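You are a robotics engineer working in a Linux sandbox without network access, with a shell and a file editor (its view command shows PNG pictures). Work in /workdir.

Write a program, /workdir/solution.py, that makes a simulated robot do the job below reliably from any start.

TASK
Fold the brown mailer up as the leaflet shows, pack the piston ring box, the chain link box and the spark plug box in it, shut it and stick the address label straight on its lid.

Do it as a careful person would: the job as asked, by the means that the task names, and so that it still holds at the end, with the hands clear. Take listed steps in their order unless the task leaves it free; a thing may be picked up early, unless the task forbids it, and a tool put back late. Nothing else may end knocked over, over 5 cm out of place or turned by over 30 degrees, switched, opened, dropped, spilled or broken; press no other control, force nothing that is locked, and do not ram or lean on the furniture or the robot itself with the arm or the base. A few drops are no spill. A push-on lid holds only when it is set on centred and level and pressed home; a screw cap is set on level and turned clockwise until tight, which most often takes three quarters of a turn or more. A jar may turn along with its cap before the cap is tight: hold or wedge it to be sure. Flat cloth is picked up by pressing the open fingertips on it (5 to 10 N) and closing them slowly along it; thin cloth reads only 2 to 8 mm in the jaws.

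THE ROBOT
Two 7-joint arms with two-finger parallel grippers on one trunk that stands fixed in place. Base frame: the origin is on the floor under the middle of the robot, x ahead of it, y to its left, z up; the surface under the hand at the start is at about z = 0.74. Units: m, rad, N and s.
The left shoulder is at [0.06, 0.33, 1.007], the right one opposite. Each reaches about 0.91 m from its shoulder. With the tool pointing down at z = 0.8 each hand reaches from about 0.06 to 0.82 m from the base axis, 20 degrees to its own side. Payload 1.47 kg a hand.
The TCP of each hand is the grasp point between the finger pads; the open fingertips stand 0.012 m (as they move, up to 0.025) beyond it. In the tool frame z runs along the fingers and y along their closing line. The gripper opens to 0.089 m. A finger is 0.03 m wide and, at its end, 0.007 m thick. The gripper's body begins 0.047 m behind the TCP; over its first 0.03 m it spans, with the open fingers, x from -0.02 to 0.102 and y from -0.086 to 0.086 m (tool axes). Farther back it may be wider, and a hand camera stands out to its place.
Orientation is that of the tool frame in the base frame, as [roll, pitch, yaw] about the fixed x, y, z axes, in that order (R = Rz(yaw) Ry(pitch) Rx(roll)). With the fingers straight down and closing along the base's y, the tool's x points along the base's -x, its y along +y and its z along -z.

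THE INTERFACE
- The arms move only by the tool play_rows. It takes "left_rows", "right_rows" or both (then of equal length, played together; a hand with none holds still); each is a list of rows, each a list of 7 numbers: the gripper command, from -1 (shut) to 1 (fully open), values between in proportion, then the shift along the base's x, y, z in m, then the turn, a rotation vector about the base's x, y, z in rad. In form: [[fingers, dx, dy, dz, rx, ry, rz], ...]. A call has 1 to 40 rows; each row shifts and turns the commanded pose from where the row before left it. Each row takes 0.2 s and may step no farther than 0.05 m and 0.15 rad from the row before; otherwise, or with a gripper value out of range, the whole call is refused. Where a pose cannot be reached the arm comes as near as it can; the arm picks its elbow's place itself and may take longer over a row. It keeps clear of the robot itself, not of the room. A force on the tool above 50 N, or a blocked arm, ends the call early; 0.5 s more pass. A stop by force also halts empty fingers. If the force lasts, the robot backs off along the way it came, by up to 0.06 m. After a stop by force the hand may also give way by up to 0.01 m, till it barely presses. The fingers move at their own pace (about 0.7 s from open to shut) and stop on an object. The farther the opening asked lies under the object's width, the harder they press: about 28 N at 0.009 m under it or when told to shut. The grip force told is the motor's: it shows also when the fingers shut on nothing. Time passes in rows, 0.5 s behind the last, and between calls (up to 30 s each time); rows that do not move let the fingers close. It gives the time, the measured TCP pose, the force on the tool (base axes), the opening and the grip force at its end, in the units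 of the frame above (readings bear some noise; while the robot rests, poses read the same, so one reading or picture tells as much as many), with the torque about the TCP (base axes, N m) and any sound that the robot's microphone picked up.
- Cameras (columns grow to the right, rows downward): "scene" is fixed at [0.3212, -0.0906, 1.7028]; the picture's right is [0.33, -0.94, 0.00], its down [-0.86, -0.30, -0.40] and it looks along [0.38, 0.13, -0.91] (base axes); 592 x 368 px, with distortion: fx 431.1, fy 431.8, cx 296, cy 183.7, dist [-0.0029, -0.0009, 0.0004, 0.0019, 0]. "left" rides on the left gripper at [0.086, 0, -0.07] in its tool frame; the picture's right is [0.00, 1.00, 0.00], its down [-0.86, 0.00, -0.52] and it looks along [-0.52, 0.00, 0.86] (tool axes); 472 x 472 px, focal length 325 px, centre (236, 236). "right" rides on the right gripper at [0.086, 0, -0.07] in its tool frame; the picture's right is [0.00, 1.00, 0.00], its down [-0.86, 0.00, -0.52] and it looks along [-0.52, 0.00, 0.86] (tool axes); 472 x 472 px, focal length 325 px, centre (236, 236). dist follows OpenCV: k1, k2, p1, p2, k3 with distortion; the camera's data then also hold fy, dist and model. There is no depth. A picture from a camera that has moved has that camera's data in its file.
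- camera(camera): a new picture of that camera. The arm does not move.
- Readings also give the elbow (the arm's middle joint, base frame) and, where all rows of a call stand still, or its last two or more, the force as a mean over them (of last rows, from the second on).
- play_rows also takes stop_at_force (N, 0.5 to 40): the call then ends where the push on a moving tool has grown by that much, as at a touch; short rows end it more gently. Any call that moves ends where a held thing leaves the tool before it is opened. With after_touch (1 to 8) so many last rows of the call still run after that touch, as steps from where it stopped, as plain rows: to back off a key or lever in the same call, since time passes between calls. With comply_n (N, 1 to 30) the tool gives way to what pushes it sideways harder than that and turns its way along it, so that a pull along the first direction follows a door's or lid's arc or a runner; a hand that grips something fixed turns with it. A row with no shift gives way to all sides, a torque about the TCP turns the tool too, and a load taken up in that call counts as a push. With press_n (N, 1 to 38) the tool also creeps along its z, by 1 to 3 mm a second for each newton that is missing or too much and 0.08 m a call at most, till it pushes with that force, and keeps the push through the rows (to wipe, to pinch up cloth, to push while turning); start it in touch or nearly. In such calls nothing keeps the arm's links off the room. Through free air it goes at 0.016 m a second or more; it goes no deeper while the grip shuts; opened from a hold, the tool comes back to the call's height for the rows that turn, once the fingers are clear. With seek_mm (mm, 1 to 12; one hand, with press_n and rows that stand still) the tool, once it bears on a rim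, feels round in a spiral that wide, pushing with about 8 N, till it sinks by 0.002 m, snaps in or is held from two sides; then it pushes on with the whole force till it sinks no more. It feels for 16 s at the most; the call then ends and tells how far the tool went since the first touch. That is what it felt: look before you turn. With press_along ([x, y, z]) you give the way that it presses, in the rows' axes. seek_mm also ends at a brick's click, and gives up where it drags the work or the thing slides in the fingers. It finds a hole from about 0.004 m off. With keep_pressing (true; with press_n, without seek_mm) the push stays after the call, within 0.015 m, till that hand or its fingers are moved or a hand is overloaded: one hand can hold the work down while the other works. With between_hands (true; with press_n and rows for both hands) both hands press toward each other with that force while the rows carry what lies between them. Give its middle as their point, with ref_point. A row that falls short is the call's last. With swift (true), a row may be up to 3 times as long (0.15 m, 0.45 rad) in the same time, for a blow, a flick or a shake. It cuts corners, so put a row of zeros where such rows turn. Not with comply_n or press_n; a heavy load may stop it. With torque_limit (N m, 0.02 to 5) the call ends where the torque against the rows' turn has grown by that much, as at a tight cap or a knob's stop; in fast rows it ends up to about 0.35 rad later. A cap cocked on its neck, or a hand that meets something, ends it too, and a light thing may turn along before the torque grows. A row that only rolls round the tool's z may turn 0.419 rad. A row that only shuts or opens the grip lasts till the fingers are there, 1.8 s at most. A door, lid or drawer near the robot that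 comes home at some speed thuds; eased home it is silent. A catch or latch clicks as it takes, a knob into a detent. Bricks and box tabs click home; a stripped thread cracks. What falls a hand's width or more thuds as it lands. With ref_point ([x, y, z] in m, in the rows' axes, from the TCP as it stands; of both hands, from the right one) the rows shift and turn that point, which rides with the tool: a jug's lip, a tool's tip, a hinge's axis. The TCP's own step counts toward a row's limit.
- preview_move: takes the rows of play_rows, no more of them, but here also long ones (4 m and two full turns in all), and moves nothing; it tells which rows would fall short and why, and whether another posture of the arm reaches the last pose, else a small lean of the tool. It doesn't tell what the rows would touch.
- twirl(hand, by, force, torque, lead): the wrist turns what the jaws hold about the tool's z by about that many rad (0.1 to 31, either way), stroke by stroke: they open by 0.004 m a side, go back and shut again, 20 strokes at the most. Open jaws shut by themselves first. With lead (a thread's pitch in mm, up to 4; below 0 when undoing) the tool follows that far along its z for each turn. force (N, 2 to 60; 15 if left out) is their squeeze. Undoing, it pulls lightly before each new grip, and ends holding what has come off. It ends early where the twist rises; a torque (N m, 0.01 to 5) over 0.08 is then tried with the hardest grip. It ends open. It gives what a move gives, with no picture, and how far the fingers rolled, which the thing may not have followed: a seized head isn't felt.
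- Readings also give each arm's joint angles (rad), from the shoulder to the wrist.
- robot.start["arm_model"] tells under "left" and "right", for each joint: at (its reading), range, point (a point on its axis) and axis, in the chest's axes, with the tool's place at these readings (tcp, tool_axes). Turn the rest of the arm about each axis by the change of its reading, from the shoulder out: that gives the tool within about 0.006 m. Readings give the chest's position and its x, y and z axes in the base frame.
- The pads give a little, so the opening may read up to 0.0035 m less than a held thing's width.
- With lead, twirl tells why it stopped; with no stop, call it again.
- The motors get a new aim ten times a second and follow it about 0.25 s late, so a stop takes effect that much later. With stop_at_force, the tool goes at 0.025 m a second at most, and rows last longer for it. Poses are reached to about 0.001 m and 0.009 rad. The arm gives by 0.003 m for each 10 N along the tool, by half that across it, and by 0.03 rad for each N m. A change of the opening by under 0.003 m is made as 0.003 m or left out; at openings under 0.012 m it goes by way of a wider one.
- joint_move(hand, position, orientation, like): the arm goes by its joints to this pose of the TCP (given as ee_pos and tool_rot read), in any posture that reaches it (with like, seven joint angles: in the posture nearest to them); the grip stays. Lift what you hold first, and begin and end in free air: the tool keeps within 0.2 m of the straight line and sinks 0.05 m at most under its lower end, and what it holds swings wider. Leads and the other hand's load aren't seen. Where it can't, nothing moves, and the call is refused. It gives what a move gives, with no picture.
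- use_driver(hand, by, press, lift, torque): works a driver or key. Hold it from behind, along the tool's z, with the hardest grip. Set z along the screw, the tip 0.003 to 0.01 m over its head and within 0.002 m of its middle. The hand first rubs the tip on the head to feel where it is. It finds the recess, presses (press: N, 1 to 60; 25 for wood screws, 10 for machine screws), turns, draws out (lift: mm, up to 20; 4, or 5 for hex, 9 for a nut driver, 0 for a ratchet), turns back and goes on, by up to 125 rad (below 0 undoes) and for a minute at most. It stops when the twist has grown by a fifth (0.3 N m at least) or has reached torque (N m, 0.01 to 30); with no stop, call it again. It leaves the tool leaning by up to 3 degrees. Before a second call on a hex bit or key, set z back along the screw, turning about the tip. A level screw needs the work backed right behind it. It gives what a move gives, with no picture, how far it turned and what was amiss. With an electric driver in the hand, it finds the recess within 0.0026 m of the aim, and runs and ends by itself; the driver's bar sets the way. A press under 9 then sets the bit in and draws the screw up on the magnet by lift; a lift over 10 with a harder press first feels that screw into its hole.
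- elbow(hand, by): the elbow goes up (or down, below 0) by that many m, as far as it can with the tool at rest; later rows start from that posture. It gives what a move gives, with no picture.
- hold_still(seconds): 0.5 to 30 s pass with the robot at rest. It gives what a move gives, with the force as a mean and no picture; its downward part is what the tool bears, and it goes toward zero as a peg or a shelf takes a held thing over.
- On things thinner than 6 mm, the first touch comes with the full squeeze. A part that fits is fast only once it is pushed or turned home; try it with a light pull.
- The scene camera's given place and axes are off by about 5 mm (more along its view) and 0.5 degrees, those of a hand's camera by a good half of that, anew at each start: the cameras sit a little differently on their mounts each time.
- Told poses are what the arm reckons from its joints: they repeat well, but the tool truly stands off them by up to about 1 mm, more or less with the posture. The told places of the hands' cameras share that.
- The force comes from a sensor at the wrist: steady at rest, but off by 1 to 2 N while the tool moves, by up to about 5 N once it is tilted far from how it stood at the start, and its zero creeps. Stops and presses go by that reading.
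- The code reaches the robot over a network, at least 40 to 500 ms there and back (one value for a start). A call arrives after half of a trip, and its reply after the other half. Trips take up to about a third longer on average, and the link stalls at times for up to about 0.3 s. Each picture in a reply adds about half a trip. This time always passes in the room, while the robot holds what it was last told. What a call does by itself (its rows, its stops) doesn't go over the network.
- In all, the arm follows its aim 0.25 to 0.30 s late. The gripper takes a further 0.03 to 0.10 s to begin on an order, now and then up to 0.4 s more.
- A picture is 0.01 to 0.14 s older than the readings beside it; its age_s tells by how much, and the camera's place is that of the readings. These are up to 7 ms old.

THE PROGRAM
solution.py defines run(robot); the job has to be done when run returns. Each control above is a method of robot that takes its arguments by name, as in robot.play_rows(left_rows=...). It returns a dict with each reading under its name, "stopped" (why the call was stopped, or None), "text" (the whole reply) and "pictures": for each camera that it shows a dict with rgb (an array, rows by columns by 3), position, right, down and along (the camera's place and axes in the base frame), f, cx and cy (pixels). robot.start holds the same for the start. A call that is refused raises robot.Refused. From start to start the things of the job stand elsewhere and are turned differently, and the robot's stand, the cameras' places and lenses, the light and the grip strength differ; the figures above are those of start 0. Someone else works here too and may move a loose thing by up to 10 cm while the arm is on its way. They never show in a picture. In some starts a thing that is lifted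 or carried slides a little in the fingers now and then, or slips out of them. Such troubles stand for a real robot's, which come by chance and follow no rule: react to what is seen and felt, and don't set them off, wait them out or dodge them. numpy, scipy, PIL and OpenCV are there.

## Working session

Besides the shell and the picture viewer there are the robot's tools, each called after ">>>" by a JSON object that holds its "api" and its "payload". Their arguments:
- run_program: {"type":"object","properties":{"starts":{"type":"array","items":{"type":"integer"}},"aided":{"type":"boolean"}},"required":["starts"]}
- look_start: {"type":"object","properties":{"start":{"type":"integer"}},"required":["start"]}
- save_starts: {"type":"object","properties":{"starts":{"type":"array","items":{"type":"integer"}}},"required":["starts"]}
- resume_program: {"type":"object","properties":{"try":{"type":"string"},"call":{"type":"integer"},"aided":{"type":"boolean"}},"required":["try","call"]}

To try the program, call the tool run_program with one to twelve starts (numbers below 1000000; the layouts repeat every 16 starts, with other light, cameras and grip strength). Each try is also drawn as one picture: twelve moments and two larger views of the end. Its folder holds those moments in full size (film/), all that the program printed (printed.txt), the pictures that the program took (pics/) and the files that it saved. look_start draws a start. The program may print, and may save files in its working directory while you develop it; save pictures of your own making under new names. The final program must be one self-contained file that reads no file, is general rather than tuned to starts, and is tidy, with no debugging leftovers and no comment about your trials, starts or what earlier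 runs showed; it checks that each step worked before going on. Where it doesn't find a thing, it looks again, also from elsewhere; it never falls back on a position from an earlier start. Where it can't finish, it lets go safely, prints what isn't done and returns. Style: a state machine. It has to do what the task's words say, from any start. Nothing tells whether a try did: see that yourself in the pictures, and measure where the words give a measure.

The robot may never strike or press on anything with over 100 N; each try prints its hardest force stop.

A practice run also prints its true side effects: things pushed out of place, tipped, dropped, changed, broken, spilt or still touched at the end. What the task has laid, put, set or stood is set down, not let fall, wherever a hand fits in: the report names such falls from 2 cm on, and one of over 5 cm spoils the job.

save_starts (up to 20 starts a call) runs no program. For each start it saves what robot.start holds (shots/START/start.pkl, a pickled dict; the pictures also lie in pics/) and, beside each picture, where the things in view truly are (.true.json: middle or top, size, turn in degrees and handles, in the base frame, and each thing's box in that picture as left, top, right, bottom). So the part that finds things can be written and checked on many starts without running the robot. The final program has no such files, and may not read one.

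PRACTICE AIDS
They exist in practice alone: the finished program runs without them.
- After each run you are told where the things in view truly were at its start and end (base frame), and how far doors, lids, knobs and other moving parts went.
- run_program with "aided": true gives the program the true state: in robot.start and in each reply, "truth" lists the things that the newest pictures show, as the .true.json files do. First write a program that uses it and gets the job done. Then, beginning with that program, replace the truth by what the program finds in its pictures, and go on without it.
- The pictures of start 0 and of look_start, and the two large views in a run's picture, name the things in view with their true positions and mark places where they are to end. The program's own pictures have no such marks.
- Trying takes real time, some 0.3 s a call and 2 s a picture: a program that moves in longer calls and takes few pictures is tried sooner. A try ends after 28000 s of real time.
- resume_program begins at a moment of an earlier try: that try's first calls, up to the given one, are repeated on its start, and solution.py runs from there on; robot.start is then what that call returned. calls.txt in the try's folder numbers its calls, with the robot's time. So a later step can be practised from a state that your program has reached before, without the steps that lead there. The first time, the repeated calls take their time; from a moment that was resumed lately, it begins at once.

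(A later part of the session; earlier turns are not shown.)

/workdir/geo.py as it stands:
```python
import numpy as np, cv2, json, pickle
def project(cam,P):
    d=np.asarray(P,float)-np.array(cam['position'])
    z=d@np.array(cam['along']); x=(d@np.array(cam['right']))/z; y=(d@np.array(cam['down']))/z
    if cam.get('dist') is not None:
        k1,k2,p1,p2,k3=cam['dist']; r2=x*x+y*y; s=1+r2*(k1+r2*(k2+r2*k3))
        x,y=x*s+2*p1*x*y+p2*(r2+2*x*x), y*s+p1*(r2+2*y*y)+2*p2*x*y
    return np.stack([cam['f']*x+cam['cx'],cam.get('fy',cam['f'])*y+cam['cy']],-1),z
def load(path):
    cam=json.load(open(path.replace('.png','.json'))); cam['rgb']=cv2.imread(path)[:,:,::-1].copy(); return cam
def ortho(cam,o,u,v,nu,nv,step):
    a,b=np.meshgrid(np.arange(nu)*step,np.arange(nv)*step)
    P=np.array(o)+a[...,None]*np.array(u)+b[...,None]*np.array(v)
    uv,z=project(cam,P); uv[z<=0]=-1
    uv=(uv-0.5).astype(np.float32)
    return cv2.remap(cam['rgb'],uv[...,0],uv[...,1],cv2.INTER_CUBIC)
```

```bash
cd /workdir; for r in 043 045 058; do echo "== $r"; d=$(ls -d runs/$r*); grep -v '^\.$' $d/printed.txt | grep -v '^$' | cut -c1-210; done
```

```text
== 043
hold t76 L[-1 -27 4|0 -0 20|g0] R[110 235 100|-0 0 0|g0] M 0 0 1 y0 t0 | FW=85 LFE=-8 RFE=-8
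pry 0:8.0 5:5.7 12:5.9 20:5.4 30:4.8 40:4.6 50:5.9 60:0.4 t97 L[-1 -28 4|-1 -1 22|g0] R[97 141 133|0 0 0|g0] M 0 0 1 y-1 t0 | BW=11 FW=85 LFE=-8 LID=13 RFE=-8
rel t100 L[-1 -28 4|-1 -2 22|g0] R[105 284 131|-0 0 0|g0] M 0 0 1 y-1 t0 | BW=11 FW=85 LFE=-8 LID=13 RFE=-8
eng t104 L[-1 -28 4|-1 -1 21|g0] R[35 294 5|0 -0 0|g0] M 0 0 1 y-1 t0 | BW=11 FW=85 LFE=-8 LID=-2 RFE=-8
40 t108 L[-1 -28 4|-1 -2 22|g0] R[35 240 111|1 3 1|g0] M 0 0 1 y-1 t0 | BW=34 FW=85 LFE=-8 LID=8 RFE=-8 TF=2
p t116 L[-1 -28 4|-1 -1 22|g0] R[30 52 51|1 2 1|g0] M 0 0 1 y-1 t0 | BW=97 FW=85 LFE=-8 LID=5 RFE=-8 TF=1
tr t117 L[-1 -28 4|-1 -1 22|g0] R[30 45 49|1 3 0|g0] M 0 -1 2 y-1 t0 | BW=104 FW=85 LFE=-8 LID=4 RFE=-8 TF=1
tr t118 L[-1 -28 4|-1 -2 22|g0] R[30 38 47|0 6 2|g0] M 0 -1 1 y-1 t0 | BW=112 FW=85 LFE=-8 LID=-8 RFE=-8 TF=1
tr t120 L[-1 -28 4|-1 -2 22|g0] R[30 31 44|1 9 5|g0] M 0 -1 1 y-1 t0 | BW=120 FW=85 LFE=-8 LID=-21 RFE=-8 TF=1
   close 7 [ -1 -28   4  -1  -9 -90] [29 15 31  0 35  0]
tr t121 L[-1 -28 5|-1 -2 22|g0] R[30 21 36|1 8 8|g0] M 0 -1 1 y-1 t0 | BW=135 FW=85 LFE=-8 LID=-46 RFE=-8 TF=1
tr t122 L[-1 -28 5|-2 -3 22|g0] R[30 19 34|1 10 15|g0] M 0 -1 1 y-1 t0 | BW=137 FW=85 LBE=-4 LFE=-8 LID=-50 RBE=-4 RFE=-8 TF=1
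tr t123 L[-1 -28 5|-2 -4 23|g0] R[30 17 31|3 12 24|g0] M 0 -1 1 y-1 t0 | BW=142 FW=85 LBE=-4 LFE=-8 LID=-56 RBE=-13 RFE=-8 TF=1
   close 7 [ -1 -28   5  -1 -10 -90] [30  2 11  0 35  0]
tr t124 L[-1 -28 5|-2 -5 23|g0] R[30 16 29|2 14 28|g0] M 0 -1 1 y-1 t0 | BW=145 FW=85 LBE=-4 LFE=-8 LID=-59 RBE=-21 RFE=-8 TF=1
rel t137 L[-1 -28 4|-1 -2 21|g0] R[30 75 44|-1 -0 -0|g0] M 0 -1 1 y-1 t0 | BW=92 FW=85 LBE=-4 LFE=-8 LID=-29 RBE=-14 RFE=-8 TF=1
away t139 L[-1 -28 4|-1 -2 22|g0] R[149 129 90|-0 -1 -0|g0] M 0 -1 1 y-1 t0 | BW=83 FW=85 LBE=-14 LFE=-8 LID=-29 RBE=-14 RFE=-8 TF=1
== 045
hold t160 L[-22 -4 3|-0 -2 22|g0] R[261 60 170|-0 0 -0|g0] M 0 0 1 y0 t0 | BW=82 FW=85 LBE=-14 LID=-29 RBE=-14 RFE=-8
e90 t168 L[-22 -5 3|-3 -4 24|g0] R[102 20 13|1 -0 -0|g0] M -1 -1 1 y-1 t0 | BW=90 FW=85 LBE=-14 LID=-30 RBE=84 RFE=-8 RLW=1
be t180 L[-22 -5 3|-2 -3 23|g0] R[61 23 12|0 -1 0|g0] M -1 -1 1 y-1 t0 | BW=76 FW=85 LBE=-14 LID=-30 RBE=153 RFE=-8 RLW=1
rel t183 L[-22 -4 3|-2 -3 23|g0] R[136 -10 17|-0 -0 0|g0] M -1 -1 1 y-1 t0 | BW=76 FW=85 LBE=-14 LID=-30 RBE=91 RFE=-8 RLW=1
e90 t191 L[-22 -4 3|-1 -3 22|g0] R[101 -19 12|2 0 0|g0] M -1 -1 1 y-1 t0 | BW=76 FW=86 LBE=-14 LID=-30 RBE=91 RFE=86 RLW=1
fe t202 L[-22 -4 3|-1 -2 22|g0] R[62 -22 11|0 1 1|g0] M 0 -1 1 y-1 t0 | BW=76 FW=82 LBE=-14 LID=-30 RBE=91 RFE=147 RLW=1
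rel t204 L[-22 -4 3|-2 -2 22|g0] R[136 -9 19|0 -0 0|g0] M 0 -1 1 y-1 t0 | BW=76 FW=81 LBE=-14 LID=-30 RBE=91 RFE=87 RLW=1
== 058
hold t440 L[-188 42 130|-0 -0 -0|g0] R[36 -4 4|-0 2 27|g0] M 0 1 1 y0 t0 | BW=88 FW=88 LBE=2 LID=-31 RBE=90 RFE=90 RIW=95 ROW=90 RWT=84
e90 t448 L[-102 19 13|-1 0 -1|g0] R[36 -4 4|-0 1 27|g0] M 0 1 1 y0 t0 | BW=89 FW=87 LBE=86 LID=-31 RBE=90 RFE=90 RIW=95 ROW=90 RWT=84
be t460 L[-61 22 12|-0 -1 -0|g0] R[36 -4 4|-0 1 27|g0] M 0 1 1 y0 t0 | BW=89 FW=87 LBE=151 LID=-31 RBE=90 RFE=90 RIW=95 ROW=90 RWT=84
rel t462 L[-135 -11 18|-0 -0 -0|g0] R[36 -4 4|0 0 28|g0] M 0 1 1 y0 t0 | BW=89 FW=87 LBE=90 LID=-31 RBE=90 RFE=90 RIW=95 ROW=90 RWT=84
e90 t469 L[-101 -21 13|-2 -0 -0|g0] R[36 -4 4|0 0 27|g0] M 0 1 1 y0 t0 | BW=89 FW=87 LBE=90 LID=-31 RBE=90 RFE=90 RIW=95 ROW=90 RWT=84
fe t480 L[-62 -23 12|-0 1 0|g0] R[36 -4 4|0 0 28|g0] M 0 1 1 y0 t0 | BW=89 FW=87 LBE=90 LID=-31 RBE=90 RFE=90 RIW=95 ROW=90 RWT=84
rel t482 L[-135 -12 20|-0 0 -0|g0] R[36 -4 4|0 -0 28|g0] M 0 1 1 y0 t0 | BW=89 FW=87 LBE=90 LID=-31 RBE=90 RFE=90 RIW=95 ROW=90 RWT=84
pry 0:12.5 15:7.3 35:7.9 55:6.0 75:1.0 t500 L[-191 -2 57|-2 0 1|g0] R[36 -4 4|1 0 28|g0] M 0 0 1 y0 t0 | BW=89 FW=87 LBE=90 LIW=59 LOW=5 LID=-31 RBE=90 RFE=90 RIW=95 ROW=90 RWT=84
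eng t503 L[-241 -0 1|0 0 0|g0] R[36 -4 4|0 -0 28|g0] M 0 0 1 y0 t0 | BW=89 FW=87 LBE=90 LIW=26 LID=-31 RBE=90 RFE=90 RIW=95 ROW=90 RWT=84
in t508 L[-114 0 15|1 0 2|g0] R[36 -4 4|1 -0 28|g0] M 0 0 1 y0 t0 | BW=89 FW=87 LBE=90 LIW=155 LID=-31 RBE=90 RFE=90 RIW=95 ROW=90 RWT=84
rel t518 L[-210 0 42|-0 -0 0|g0] R[36 -4 4|1 0 28|g0] M 0 0 1 y0 t0 | BW=89 FW=87 LBE=90 LIW=91 LID=-31 RBE=90 RFE=90 RIW=95 ROW=90 RWT=84
pry 0:10.8 15:6.4 30:5.5 45:10.1 t529 L[-158 -1 47|-9 -1 5|g0] R[37 -4 4|1 0 28|g0] M 1 -0 1 y0 t0 | BW=89 FW=87 LBE=90 LIW=93 LOW=41 LID=-31 RBE=90 RFE=90 RIW=95 ROW=90 RWT=84
out t531 L[-106 1 41|-2 0 0|g0] R[40 -4 4|6 -1 29|g0] M 5 2 1 y-1 t0 | BW=89 FW=87 LBE=90 LIW=92 LOW=86 LID=-31 RBE=90 RFE=90 RIW=95 ROW=90 RWT=84
rel t539 L[-185 -1 110|-0 0 -0|g0] R[40 -4 4|5 -1 29|g0] M 4 2 1 y-1 t0 | BW=89 FW=87 LBE=90 LIW=92 LOW=86 LID=-31 RBE=90 RFE=90 RIW=95 ROW=90 RWT=84
rolled t551 L[-76 0 23|3 0 4|g30] R[40 -4 4|4 -1 29|g0] M 4 2 1 y-1 t0 | BW=89 FW=87 LBE=90 LIW=139 LOW=90 LID=-31 RBE=90 RFE=90 RIW=95 ROW=90 RWT=84
13 t553 L[-82 -1 20|7 1 -0|g15] R[38 -5 4|3 -1 28|g0] M 2 1 1 y-1 t0 | BW=89 FW=87 LBE=90 LIW=128 LOW=90 LID=-31 RBE=90 RFE=90 RIW=95 ROW=90 RWT=84
shut t555 L[-86 -1 19|6 1 0|g9] R[38 -5 4|2 -0 28|g0] M 2 1 1 y-1 t0 | BW=89 FW=87 LBE=90 LIW=122 LOW=90 LID=-31 RBE=90 RFE=90 RIW=95 ROW=90 RWT=84
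bias t559 L[-88 10 24|8 -0 -1|g14] R[38 -4 4|2 -0 28|g0] M 2 1 1 y-1 t0 | BW=89 FW=87 LBE=90 LIW=124 LOW=90 LID=-31 RBE=90 RFE=90 RIW=95 ROW=90 RWT=84
15 t561 L[-88 11 19|5 -1 6|g14] R[38 -4 4|2 -0 28|g0] M 2 1 1 y-1 t0 | BW=89 FW=87 LBE=90 LIW=121 LOW=90 LID=-31 RBE=90 RFE=90 RIW=95 ROW=90 RWT=84
11 t563 L[-88 10 17|3 -2 12|g14] R[38 -4 4|2 0 28|g0] M 2 1 1 y-1 t0 | BW=89 FW=87 LBE=90 LIW=108 LOW=90 LID=-31 RBE=90 RFE=90 RIW=95 ROW=90 RWT=84
   !! heard: click, click
8 t564 L[-88 10 16|1 -3 16|g13] R[38 -4 4|2 0 28|g0] M 2 1 1 y-1 t0 | BW=89 FW=87 LBE=90 LIW=99 LOW=90 LID=-31 RBE=90 RFE=90 RIW=95 ROW=90 RWT=84
5 t566 L[-87 10 15|0 -4 23|g13] R[38 -4 4|2 1 27|g0] M 2 1 1 y-1 t0 | BW=89 FW=87 LBE=90 LIW=96 LOW=90 LID=-31 RBE=90 RFE=90 RIW=95 ROW=90 RWT=84
2 t567 L[-87 9 14|-2 -6 29|g13] R[38 -4 4|2 1 27|g0] M 2 1 1 y-1 t0 | BW=89 FW=87 LBE=90 LIW=93 LOW=90 LID=-31 RBE=90 RFE=90 RIW=95 ROW=90 RWT=84
```

```bash
cd /workdir && ls && wc lib.py steps.py geo.py
```

```text
clr.py
e.py
geo.py
kin.py
last.sh
lib.py
mk.sh
mont.py
pics
runs
shots
solution.py
start0
steps.py
tmp
  187   798 11936 lib.py
  162   516 12441 steps.py
   16    40   892 geo.py
  365  1354 25269 total
```

```bash
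cd /workdir && cat lib.py
```

```text
import re
import numpy as np
from scipy.spatial.transform import Rotation as Rot
np.set_printoptions(precision=4,suppress=True,linewidth=200)
def unit(v): v=np.array(v,float); return v/np.linalg.norm(v)
def rotv(v): return Rot.from_rotvec(v).as_matrix()
def rz(deg): return rotv([0,0,np.radians(deg)])
def rx(deg): return rotv([np.radians(deg),0,0])
def ry(deg): return rotv([0,np.radians(deg),0])
TIP=24.5
DOWN=np.diag([1.,-1,-1])
def axes(q):
    """q = x,y,z (mm, tip), lean toward x, lean toward y (deg; where the wrist goes), camera azimuth (deg)"""
    return rotv(np.radians([-q[4],q[3],0]))@rz(q[5])@DOWN
def short(gap):
    """how far the fingertips stand behind the shut tip at this opening (mm)"""
    q=np.arccos((max(gap,1.6)/2-9.0)/55.0)
    return 55.0*np.sin(np.arccos(-8.2/55))-55.0*np.sin(q)
def grip_of(gap): return -1. if gap<=0 else min(1.,gap/44.45-1)
def hull(gap):
    g=gap/2; B=[((-15,15),(-g-13,g+13),(0,36)),((-15,15),(-g-21,g+21),(36,50)),((-15,15),(-g-33,g+33),(50,67)),((-20,20),(-50-.8*g,50+.8*g),(74,105)),((-40,40),(-50,50),(102,175)),((-55,-30),(-25,25),(110,165)),((62,108),(-23,23),(76,125)),((30,70),(-15,15),(105,135)),((-45,45),(-45,45),(175,300))]
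    B=np.array(B,float)*np.array([1,1,-1])[:,None]; B.sort(-1); P=[]
    for b in B:
        G=np.stack(np.meshgrid(*[np.linspace(a,c,int((c-a)/15)+2) for a,c in b],indexing='ij'),-1); m=np.ones(G.shape[:3],bool); m[1:-1,1:-1,1:-1]=False; P.append(G[m])
    return B,np.vstack(P)
def apart(q1,g1,q2,g2):
    B,_=hull(g1); _,P=hull(g2); L=(P@axes(q2).T+q2[:3]-q1[:3])@axes(q1)
    return np.linalg.norm(np.maximum(0,np.maximum(B[None,:,:,0]-L[:,None],L[:,None]-B[None,:,:,1])),axis=-1).min()
class Bot:
    joints=(); only=None; lax=False; resume=True; verbose=False
    def __init__(s,robot):
        s.robot=robot; s.r=robot.start; s.q={}; s.g={}
        s.truth={}; s.note(s.r); s.c=np.zeros(3); s.yaw=0.; s.M=np.eye(3)
        for h in('left','right'):
            s.sync(h); gap=s.r[h+'_finger_gap']; s.g[h]=-1 if gap<0.006 else min(1,gap/0.0445-1)
    def note(s,r):
        for t in r.get('truth') or []: s.truth[t['name'].replace('brown mailer ','')]=t
    def meas(s,h):
        p=np.array(s.r[h+'_ee_pos']); R=Rot.from_euler('xyz',s.r[h+'_tool_rot']).as_matrix()
        sg=1 if h=='left' else -1
        tip=s.M.T@((p-s.c)*1000+R[:,2]*TIP); R=s.M.T@R
        u=-R[:,2]; n=np.hypot(u[0],u[1]); lean=np.degrees(np.arctan2(n,u[2]))*u[:2]/max(n,1e-9)
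        x=rotv(np.radians([-lean[1],lean[0],0])).T@R[:,0]; az=np.degrees(np.arctan2(x[1],x[0]))
        if h in s.q: ref=s.q[h][5]
        else: ref=np.degrees(np.arctan2(p[1]-0.33*sg,p[0]-0.06)+sg*s.r[h+'_joint angles'][6])-s.yaw
        return np.r_[tip,lean,ref+(az-ref+180)%360-180]
    def sync(s,h): s.q[h]=s.meas(h)
    def tcp(s,q):
        R=s.M@axes(q); return s.c+s.M@(np.array(q[:3])/1000)-R[:,2]*TIP/1000,R
    def F(s,h): return s.M.T@np.array(s.r[h+'_ft_force'])
    def take(s,r):
        s.r=r; s.note(r)
        if r.get('stopped') and 'as was asked' not in r['stopped']: print('   STOPPED',r['stopped'][:90]); 'held thing' in r['stopped'] or s.show('stop'); assert s.lax or 'held thing' in r['stopped']
        for l in r['text'].split('\n'):
            if l.strip() and not l.startswith(('t:','left','right','chest','stop')) and 'picture' not in l: print('   !!',l[:160])
        return r
    def pic(s,*cs):
        for c in cs: r=s.robot.camera(camera=c); s.note(r)
        return r['pictures'][c]
    def rows(s,q0,qs,gs):
        p,R=s.tcp(q0); rows=[]
        for q,g in zip(qs,gs):
            p1,R1=s.tcp(q); d=np.round(p1-p,4); e=np.round(Rot.from_matrix(R1@R.T).as_rotvec(),3); p=p+d; R=rotv(e)@R
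            rows.append([float(g),*map(float,d),*map(float,e)])
        return rows
    def play(s,paths,v=30,w=0.1,still=0,grip={},gaps=None,**kw):
        hs=list(paths); cur={h:s.q[h] for h in hs}; seq={h:[] for h in hs}; gs={h:[] for h in hs}
        for h in grip: s.g[h]=grip_of(grip[h])
        for i in range(len(paths[hs[0]])):
            d={h:np.array(paths[h][i],float)-cur[h] for h in hs}
            n=int(np.ceil(max(max(np.linalg.norm(d[h][:3])/v,np.radians(np.linalg.norm(d[h][3:5])+abs(d[h][5]))/w,1e-3) for h in hs)))
            for h in hs:
                g1=grip_of(gaps[i]) if gaps else s.g[h]; gs[h]+=list(np.linspace(s.g[h],g1,n+1)[1:]); s.g[h]=g1
                seq[h]+=[cur[h]+d[h]*(k+1)/n for k in range(n)]; cur[h]=seq[h][-1]
        for h in hs: seq[h]+=[cur[h]]*still; gs[h]+=[s.g[h]]*still
        a=0; N=len(seq[hs[0]])
        for i in range(N-1,-1,-2):
            Q={h:(seq[h][i],(gs[h][i]+1)*44.45) if h in hs else (s.meas(h),(s.g[h]+1)*44.45) for h in s.q}; d=apart(*Q['left'],*Q['right'])
            assert d>1,('hands meet',Q)
            if d<8: print('   close',round(d),*[np.round(Q[h][0]).astype(int) for h in Q]); break
        while a<N:
            r=s.take(s.robot.play_rows(**{h+'_rows':s.rows(s.q[h],seq[h][a:a+40],gs[h][a:a+40]) for h in hs},**kw))
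            why=r.get('stopped') or ''
            if 'held thing' in why and s.resume:
                a+=int(re.search(r'row (\d+)',why).group(1))-1
                for h in s.q:
                    q=s.q[h]; s.sync(h)
                    if h not in hs and np.linalg.norm(q[:3]-s.q[h][:3])>2:
                        s.robot.play_rows(**{h+'_rows':s.rows(s.q[h],[(s.q[h]+q)/2,q,q],[s.g[h]]*3)}); s.q[h]=q
                continue
            if 'as was asked' in why:
                for h in hs:
                    S=np.array([s.q[h]]+seq[h][a:a+40]); m=s.meas(h)[:3]; D=S[1:]-S[:-1]
                    t=np.clip(((m-S[:-1,:3])*D[:,:3]).sum(1)/np.maximum((D[:,:3]**2).sum(1),1e-9),0,1)
                    Q=S[:-1]+t[:,None]*D; s.q[h]=Q[np.argmin(np.linalg.norm(Q[:,:3]-m,axis=1))]
                return r
            if why or 'out of reach' in r['text']:
                if not why: print('   SHORT',[l[:300] for l in r['text'].split('\n') if 'out of reach' in l],[np.round(r[h+'_joint angles'],2) for h in hs]); assert s.lax
                for h in s.q: s.sync(h)
                return r
            a=min(a+40,N)
            for h in hs: s.q[h]=seq[h][a-1]
        return r
    def go(s,h,*poses,g=None,**kw): return s.play({h:list(poses)},grip={} if g is None else {h:g},**kw)
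    def by(s,h,*d,**kw): return s.go(h,s.q[h]+np.r_[d,np.zeros(6-len(d))],**kw)
    def press(s,h,n,rows=6,**kw):
        r=s.take(s.robot.play_rows(**{h+'_rows':[[float(s.g[h]),0,0,0,0,0,0]]*rows},press_n=n,**kw)); s.sync(h); return r
    def hold(s,h,x,y,lx,ly,az,n=25,side=(0,0),z=3):
        z+=4.8*np.sin(np.radians(np.hypot(lx,ly)))
        s.go(h,[x,y,z+20,lx,ly,az],w=0.14); s.go(h,[x,y,z+5,lx,ly,az],v=10,still=1); F0=s.F(h)
        k=0.7*n; s.go(h,[*(np.array([x,y,z-1-0.45*k])-0.33*k*s.radial(h,(x,y))-0.5*np.r_[side,0]),lx,ly,az],v=3,still=1)
        for i in range(8):
            e=s.F(h)-F0-np.array([*side,n])
            if abs(e[2])<2.5 and np.hypot(*e[:2])<3: break
            s.by(h,*np.clip(e*[0.7,0.7,0.4],-6,6),v=5,still=1)
    def posture(s,h,q):
        p,R=s.tcp(q); sg=1 if h=='left' else -1; a=-sg*np.arctan2(p[1]-0.33*sg,p[0]-0.06)
        j7=a+sg*np.radians(q[5]+s.yaw)
        s.take(s.robot.joint_move(hand=h,position=list(map(float,p)),orientation=list(map(float,Rot.from_matrix(R).as_euler('xyz'))),like=[float(a),0.3,0,1.8,0,1.0,float(j7)])); s.q[h]=np.array(q,float); s.sync(h)
        print(h,np.round(s.r[h+'_joint angles'],2))
    def unhold(s,h,up=25):
        m=s.meas(h); m[3:]=s.q[h][3:]
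        s.go(h,m+[0,0,1,0,0,0],v=4); s.by(h,0,0,up,v=15,still=1); s.sync(h)
    def radial(s,h,p):
        u=s.M.T@(np.array([0.06,0.33 if h=='left' else -0.33,0])-s.c)*1000; u=np.array(p[:2])-u[:2]; return np.r_[u/np.linalg.norm(u),0]
    def give(s,h,p):
        r=s.radial(h,p); t=np.array([-r[1],r[0],0]); z=np.array([0,0,1.]); o=np.outer
        return 0.55*o(r,r)+0.65*o(t,t)+0.5*o(z,z)+0.33*o(r,z)+0.33*o(z,r)
    def pry(s,h,p,d,az,r,n,angles,release=True,m=None,tilt=0):
        m=np.array([*(d if m is None else m),0.]); p=np.array([*p,0.]); d=np.array([*d,0.]); z=np.array([0,0,1.]); G=s.give(h,p)
        cs=lambda k:(np.cos(np.radians(k)),np.sin(np.radians(k)))
        want=lambda k:-n*(d+(d@m)*(m*(cs(k)[0]-1)-z*cs(k)[1]))
        def pose(k,corr):
            t=p+r*(1-cs(k)[0])*m+r*cs(k)[1]*z-15*d-G@want(k)+corr; t[2]=min(t[2]-0.5,1.3*r*cs(k)[1]-0.3)
            return [*t,tilt*k/angles[-1],0,az]
        s.go(h,[*(p-25*d+12*z),0,0,az],w=0.14); s.go(h,[*(p-25*d+5*z),0,0,az],v=8,still=1); F0=s.F(h); corr=np.zeros(3); log=[]
        s.go(h,[*(p-25*d-0.3*z),0,0,az],[*(p-17*d-0.8*z),0,0,az],pose(0,corr),v=3,still=1)
        def fix(k):
            F=s.F(h)-F0; w=m*cs(k)[1]+z*cs(k)[0]; e=F-want(k); e-=(e@w)*w; P=F@want(k)/n; log.append(f'{k}:{P:.1f}'); s.verbose and s.show(log[-1])
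            c=0.8*G@e; corr[:]+=c*min(1,4/max(np.linalg.norm(c),1e-6)); return P
        for i in range(5):
            if fix(0)>0.8*n: break
            corr[2]=0; s.go(h,pose(0,corr),v=3,still=1)
        for a0,a1 in zip(angles,angles[1:]):
            s.go(h,*[pose(k,corr) for k in np.linspace(a0,a1,int(np.radians(a1-a0)*r/3.5)+2)],v=5)
            if fix(a1)<0.25*n: break
        s.show('pry '+' '.join(log))
        if release: s.go(h,[*(p-25*d)[:2],*s.q[h][2:]],v=15)
    def track(s,h,*poses,v=8,gain=1.,tag=None,most=25):
        off=s.q[h][:3]-s.meas(h)[:3]
        for q in poses:
            q=np.array(q,float); s.go(h,q+np.r_[off,0,0,0],v=v); off+=gain*(q[:3]-s.meas(h)[:3]); off*=min(1,most/max(np.linalg.norm(off),1e-6))
            if tag: s.show(tag)
    def wait(s,t): return s.take(s.robot.hold_still(seconds=t))
    def reframe(s,c,yaw):
        M=rz(yaw); c=np.array(c,float)
        for h in s.q:
            q=s.q[h]; s.q[h]=np.r_[M.T@(s.M@q[:3]+(s.c-c)*1000),(M.T@s.M)[:2,:2]@q[3:5],q[5]+s.yaw-yaw]
        s.c,s.yaw,s.M=c,yaw,M
    def box(s):
        t=s.truth['brown mailer']; s.reframe([*t['centre'][:2],0.74],t['yaw'])
    def show(s,tag='',only=None):
        ang={k:t['now'] for k,t in s.truth.items() if 'now' in t and (abs(t['now'])>=1) and (s.only is None or any(o in k for o in s.only))}
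        m=s.truth['brown mailer']
        sh=lambda k:''.join(w[0] for w in k.split()).upper() if k!='lid' else 'LID'
        f=lambda v:' '.join(f'{x:.1f}' for x in v)
        mc=s.M.T@(np.array(m['centre'])-s.c)*1000
        f=lambda v:' '.join(f'{x:.0f}' for x in v); H=lambda h:f"{h[0].upper()}[{f(s.meas(h)[:3])}|{f(s.F(h))}|g{s.r[h+'_finger_gap']*1000:.0f}]"
        print(f"{tag} t{s.r['t']:.0f} {H('left')} {H('right')} M {mc[0]:.0f} {mc[1]:.0f} {mc[2]:.0f} y{m['yaw']-s.yaw:.0f} t{m['tilt']} |",' '.join(f'{sh(k)}={a:.0f}' for k,a in sorted(ang.items())),*[h[0]+str(np.round(s.r[h+'_joint angles'],1)).replace('  ',' ') for h in s.joints])
# camera azimuths in the mailer frame (mailer yaw -90): 90 = away from robot, 180 = left, 0 = right;
# toward the robot: 270 for the right hand, -90 for the left hand
def S(a): return np.sin(np.radians(a))
def C(a): return np.cos(np.radians(a))
def aim(tip,u,c,ref):
    """pose with the wrist toward u and the camera toward c"""
    u=unit(u); n=np.hypot(u[0],u[1]); lean=np.degrees(np.arctan2(n,u[2]))*u[:2]/max(n,1e-9)
    x=rotv(np.radians([-lean[1],lean[0],0])).T@np.array(c,float); az=np.degrees(np.arctan2(x[1],x[0]))
    return np.r_[tip,lean,ref+(az-ref+180)%360-180]
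def lidaxes(L): return np.array([[1,0,0],[0,-S(L),C(L)],[0,-C(L),-S(L)]]).T
def onlid(L,x,r,n): return np.array([0,54,64.7])+lidaxes(L)@[x,r,n]
def tuckgrip(L,phi,x,a,tilt):
    A=lidaxes(L+phi); T=onlid(L,x,104.4,0)
    return aim(T+A@[a*np.tan(np.radians(tilt))*0,a,0],A@[S(tilt),C(tilt),0],A@[C(tilt),-S(tilt),0],0)
def wingpush(L,th,ly,w=38,off=0,r=56):
    A=lidaxes(L); nrm=A@[S(th),0,-C(th)]; p=onlid(L,79.5+w*C(th),r,w*S(th))+nrm*(1.5+off)
    R=axes([0,0,0,35,ly,0]); k=lambda v:np.clip(v@nrm/0.2,-1,1)
    return np.r_[p+15*R[:,0]*k(R[:,0])+4.8*R[:,1]*k(R[:,1]),35,ly,0]
```

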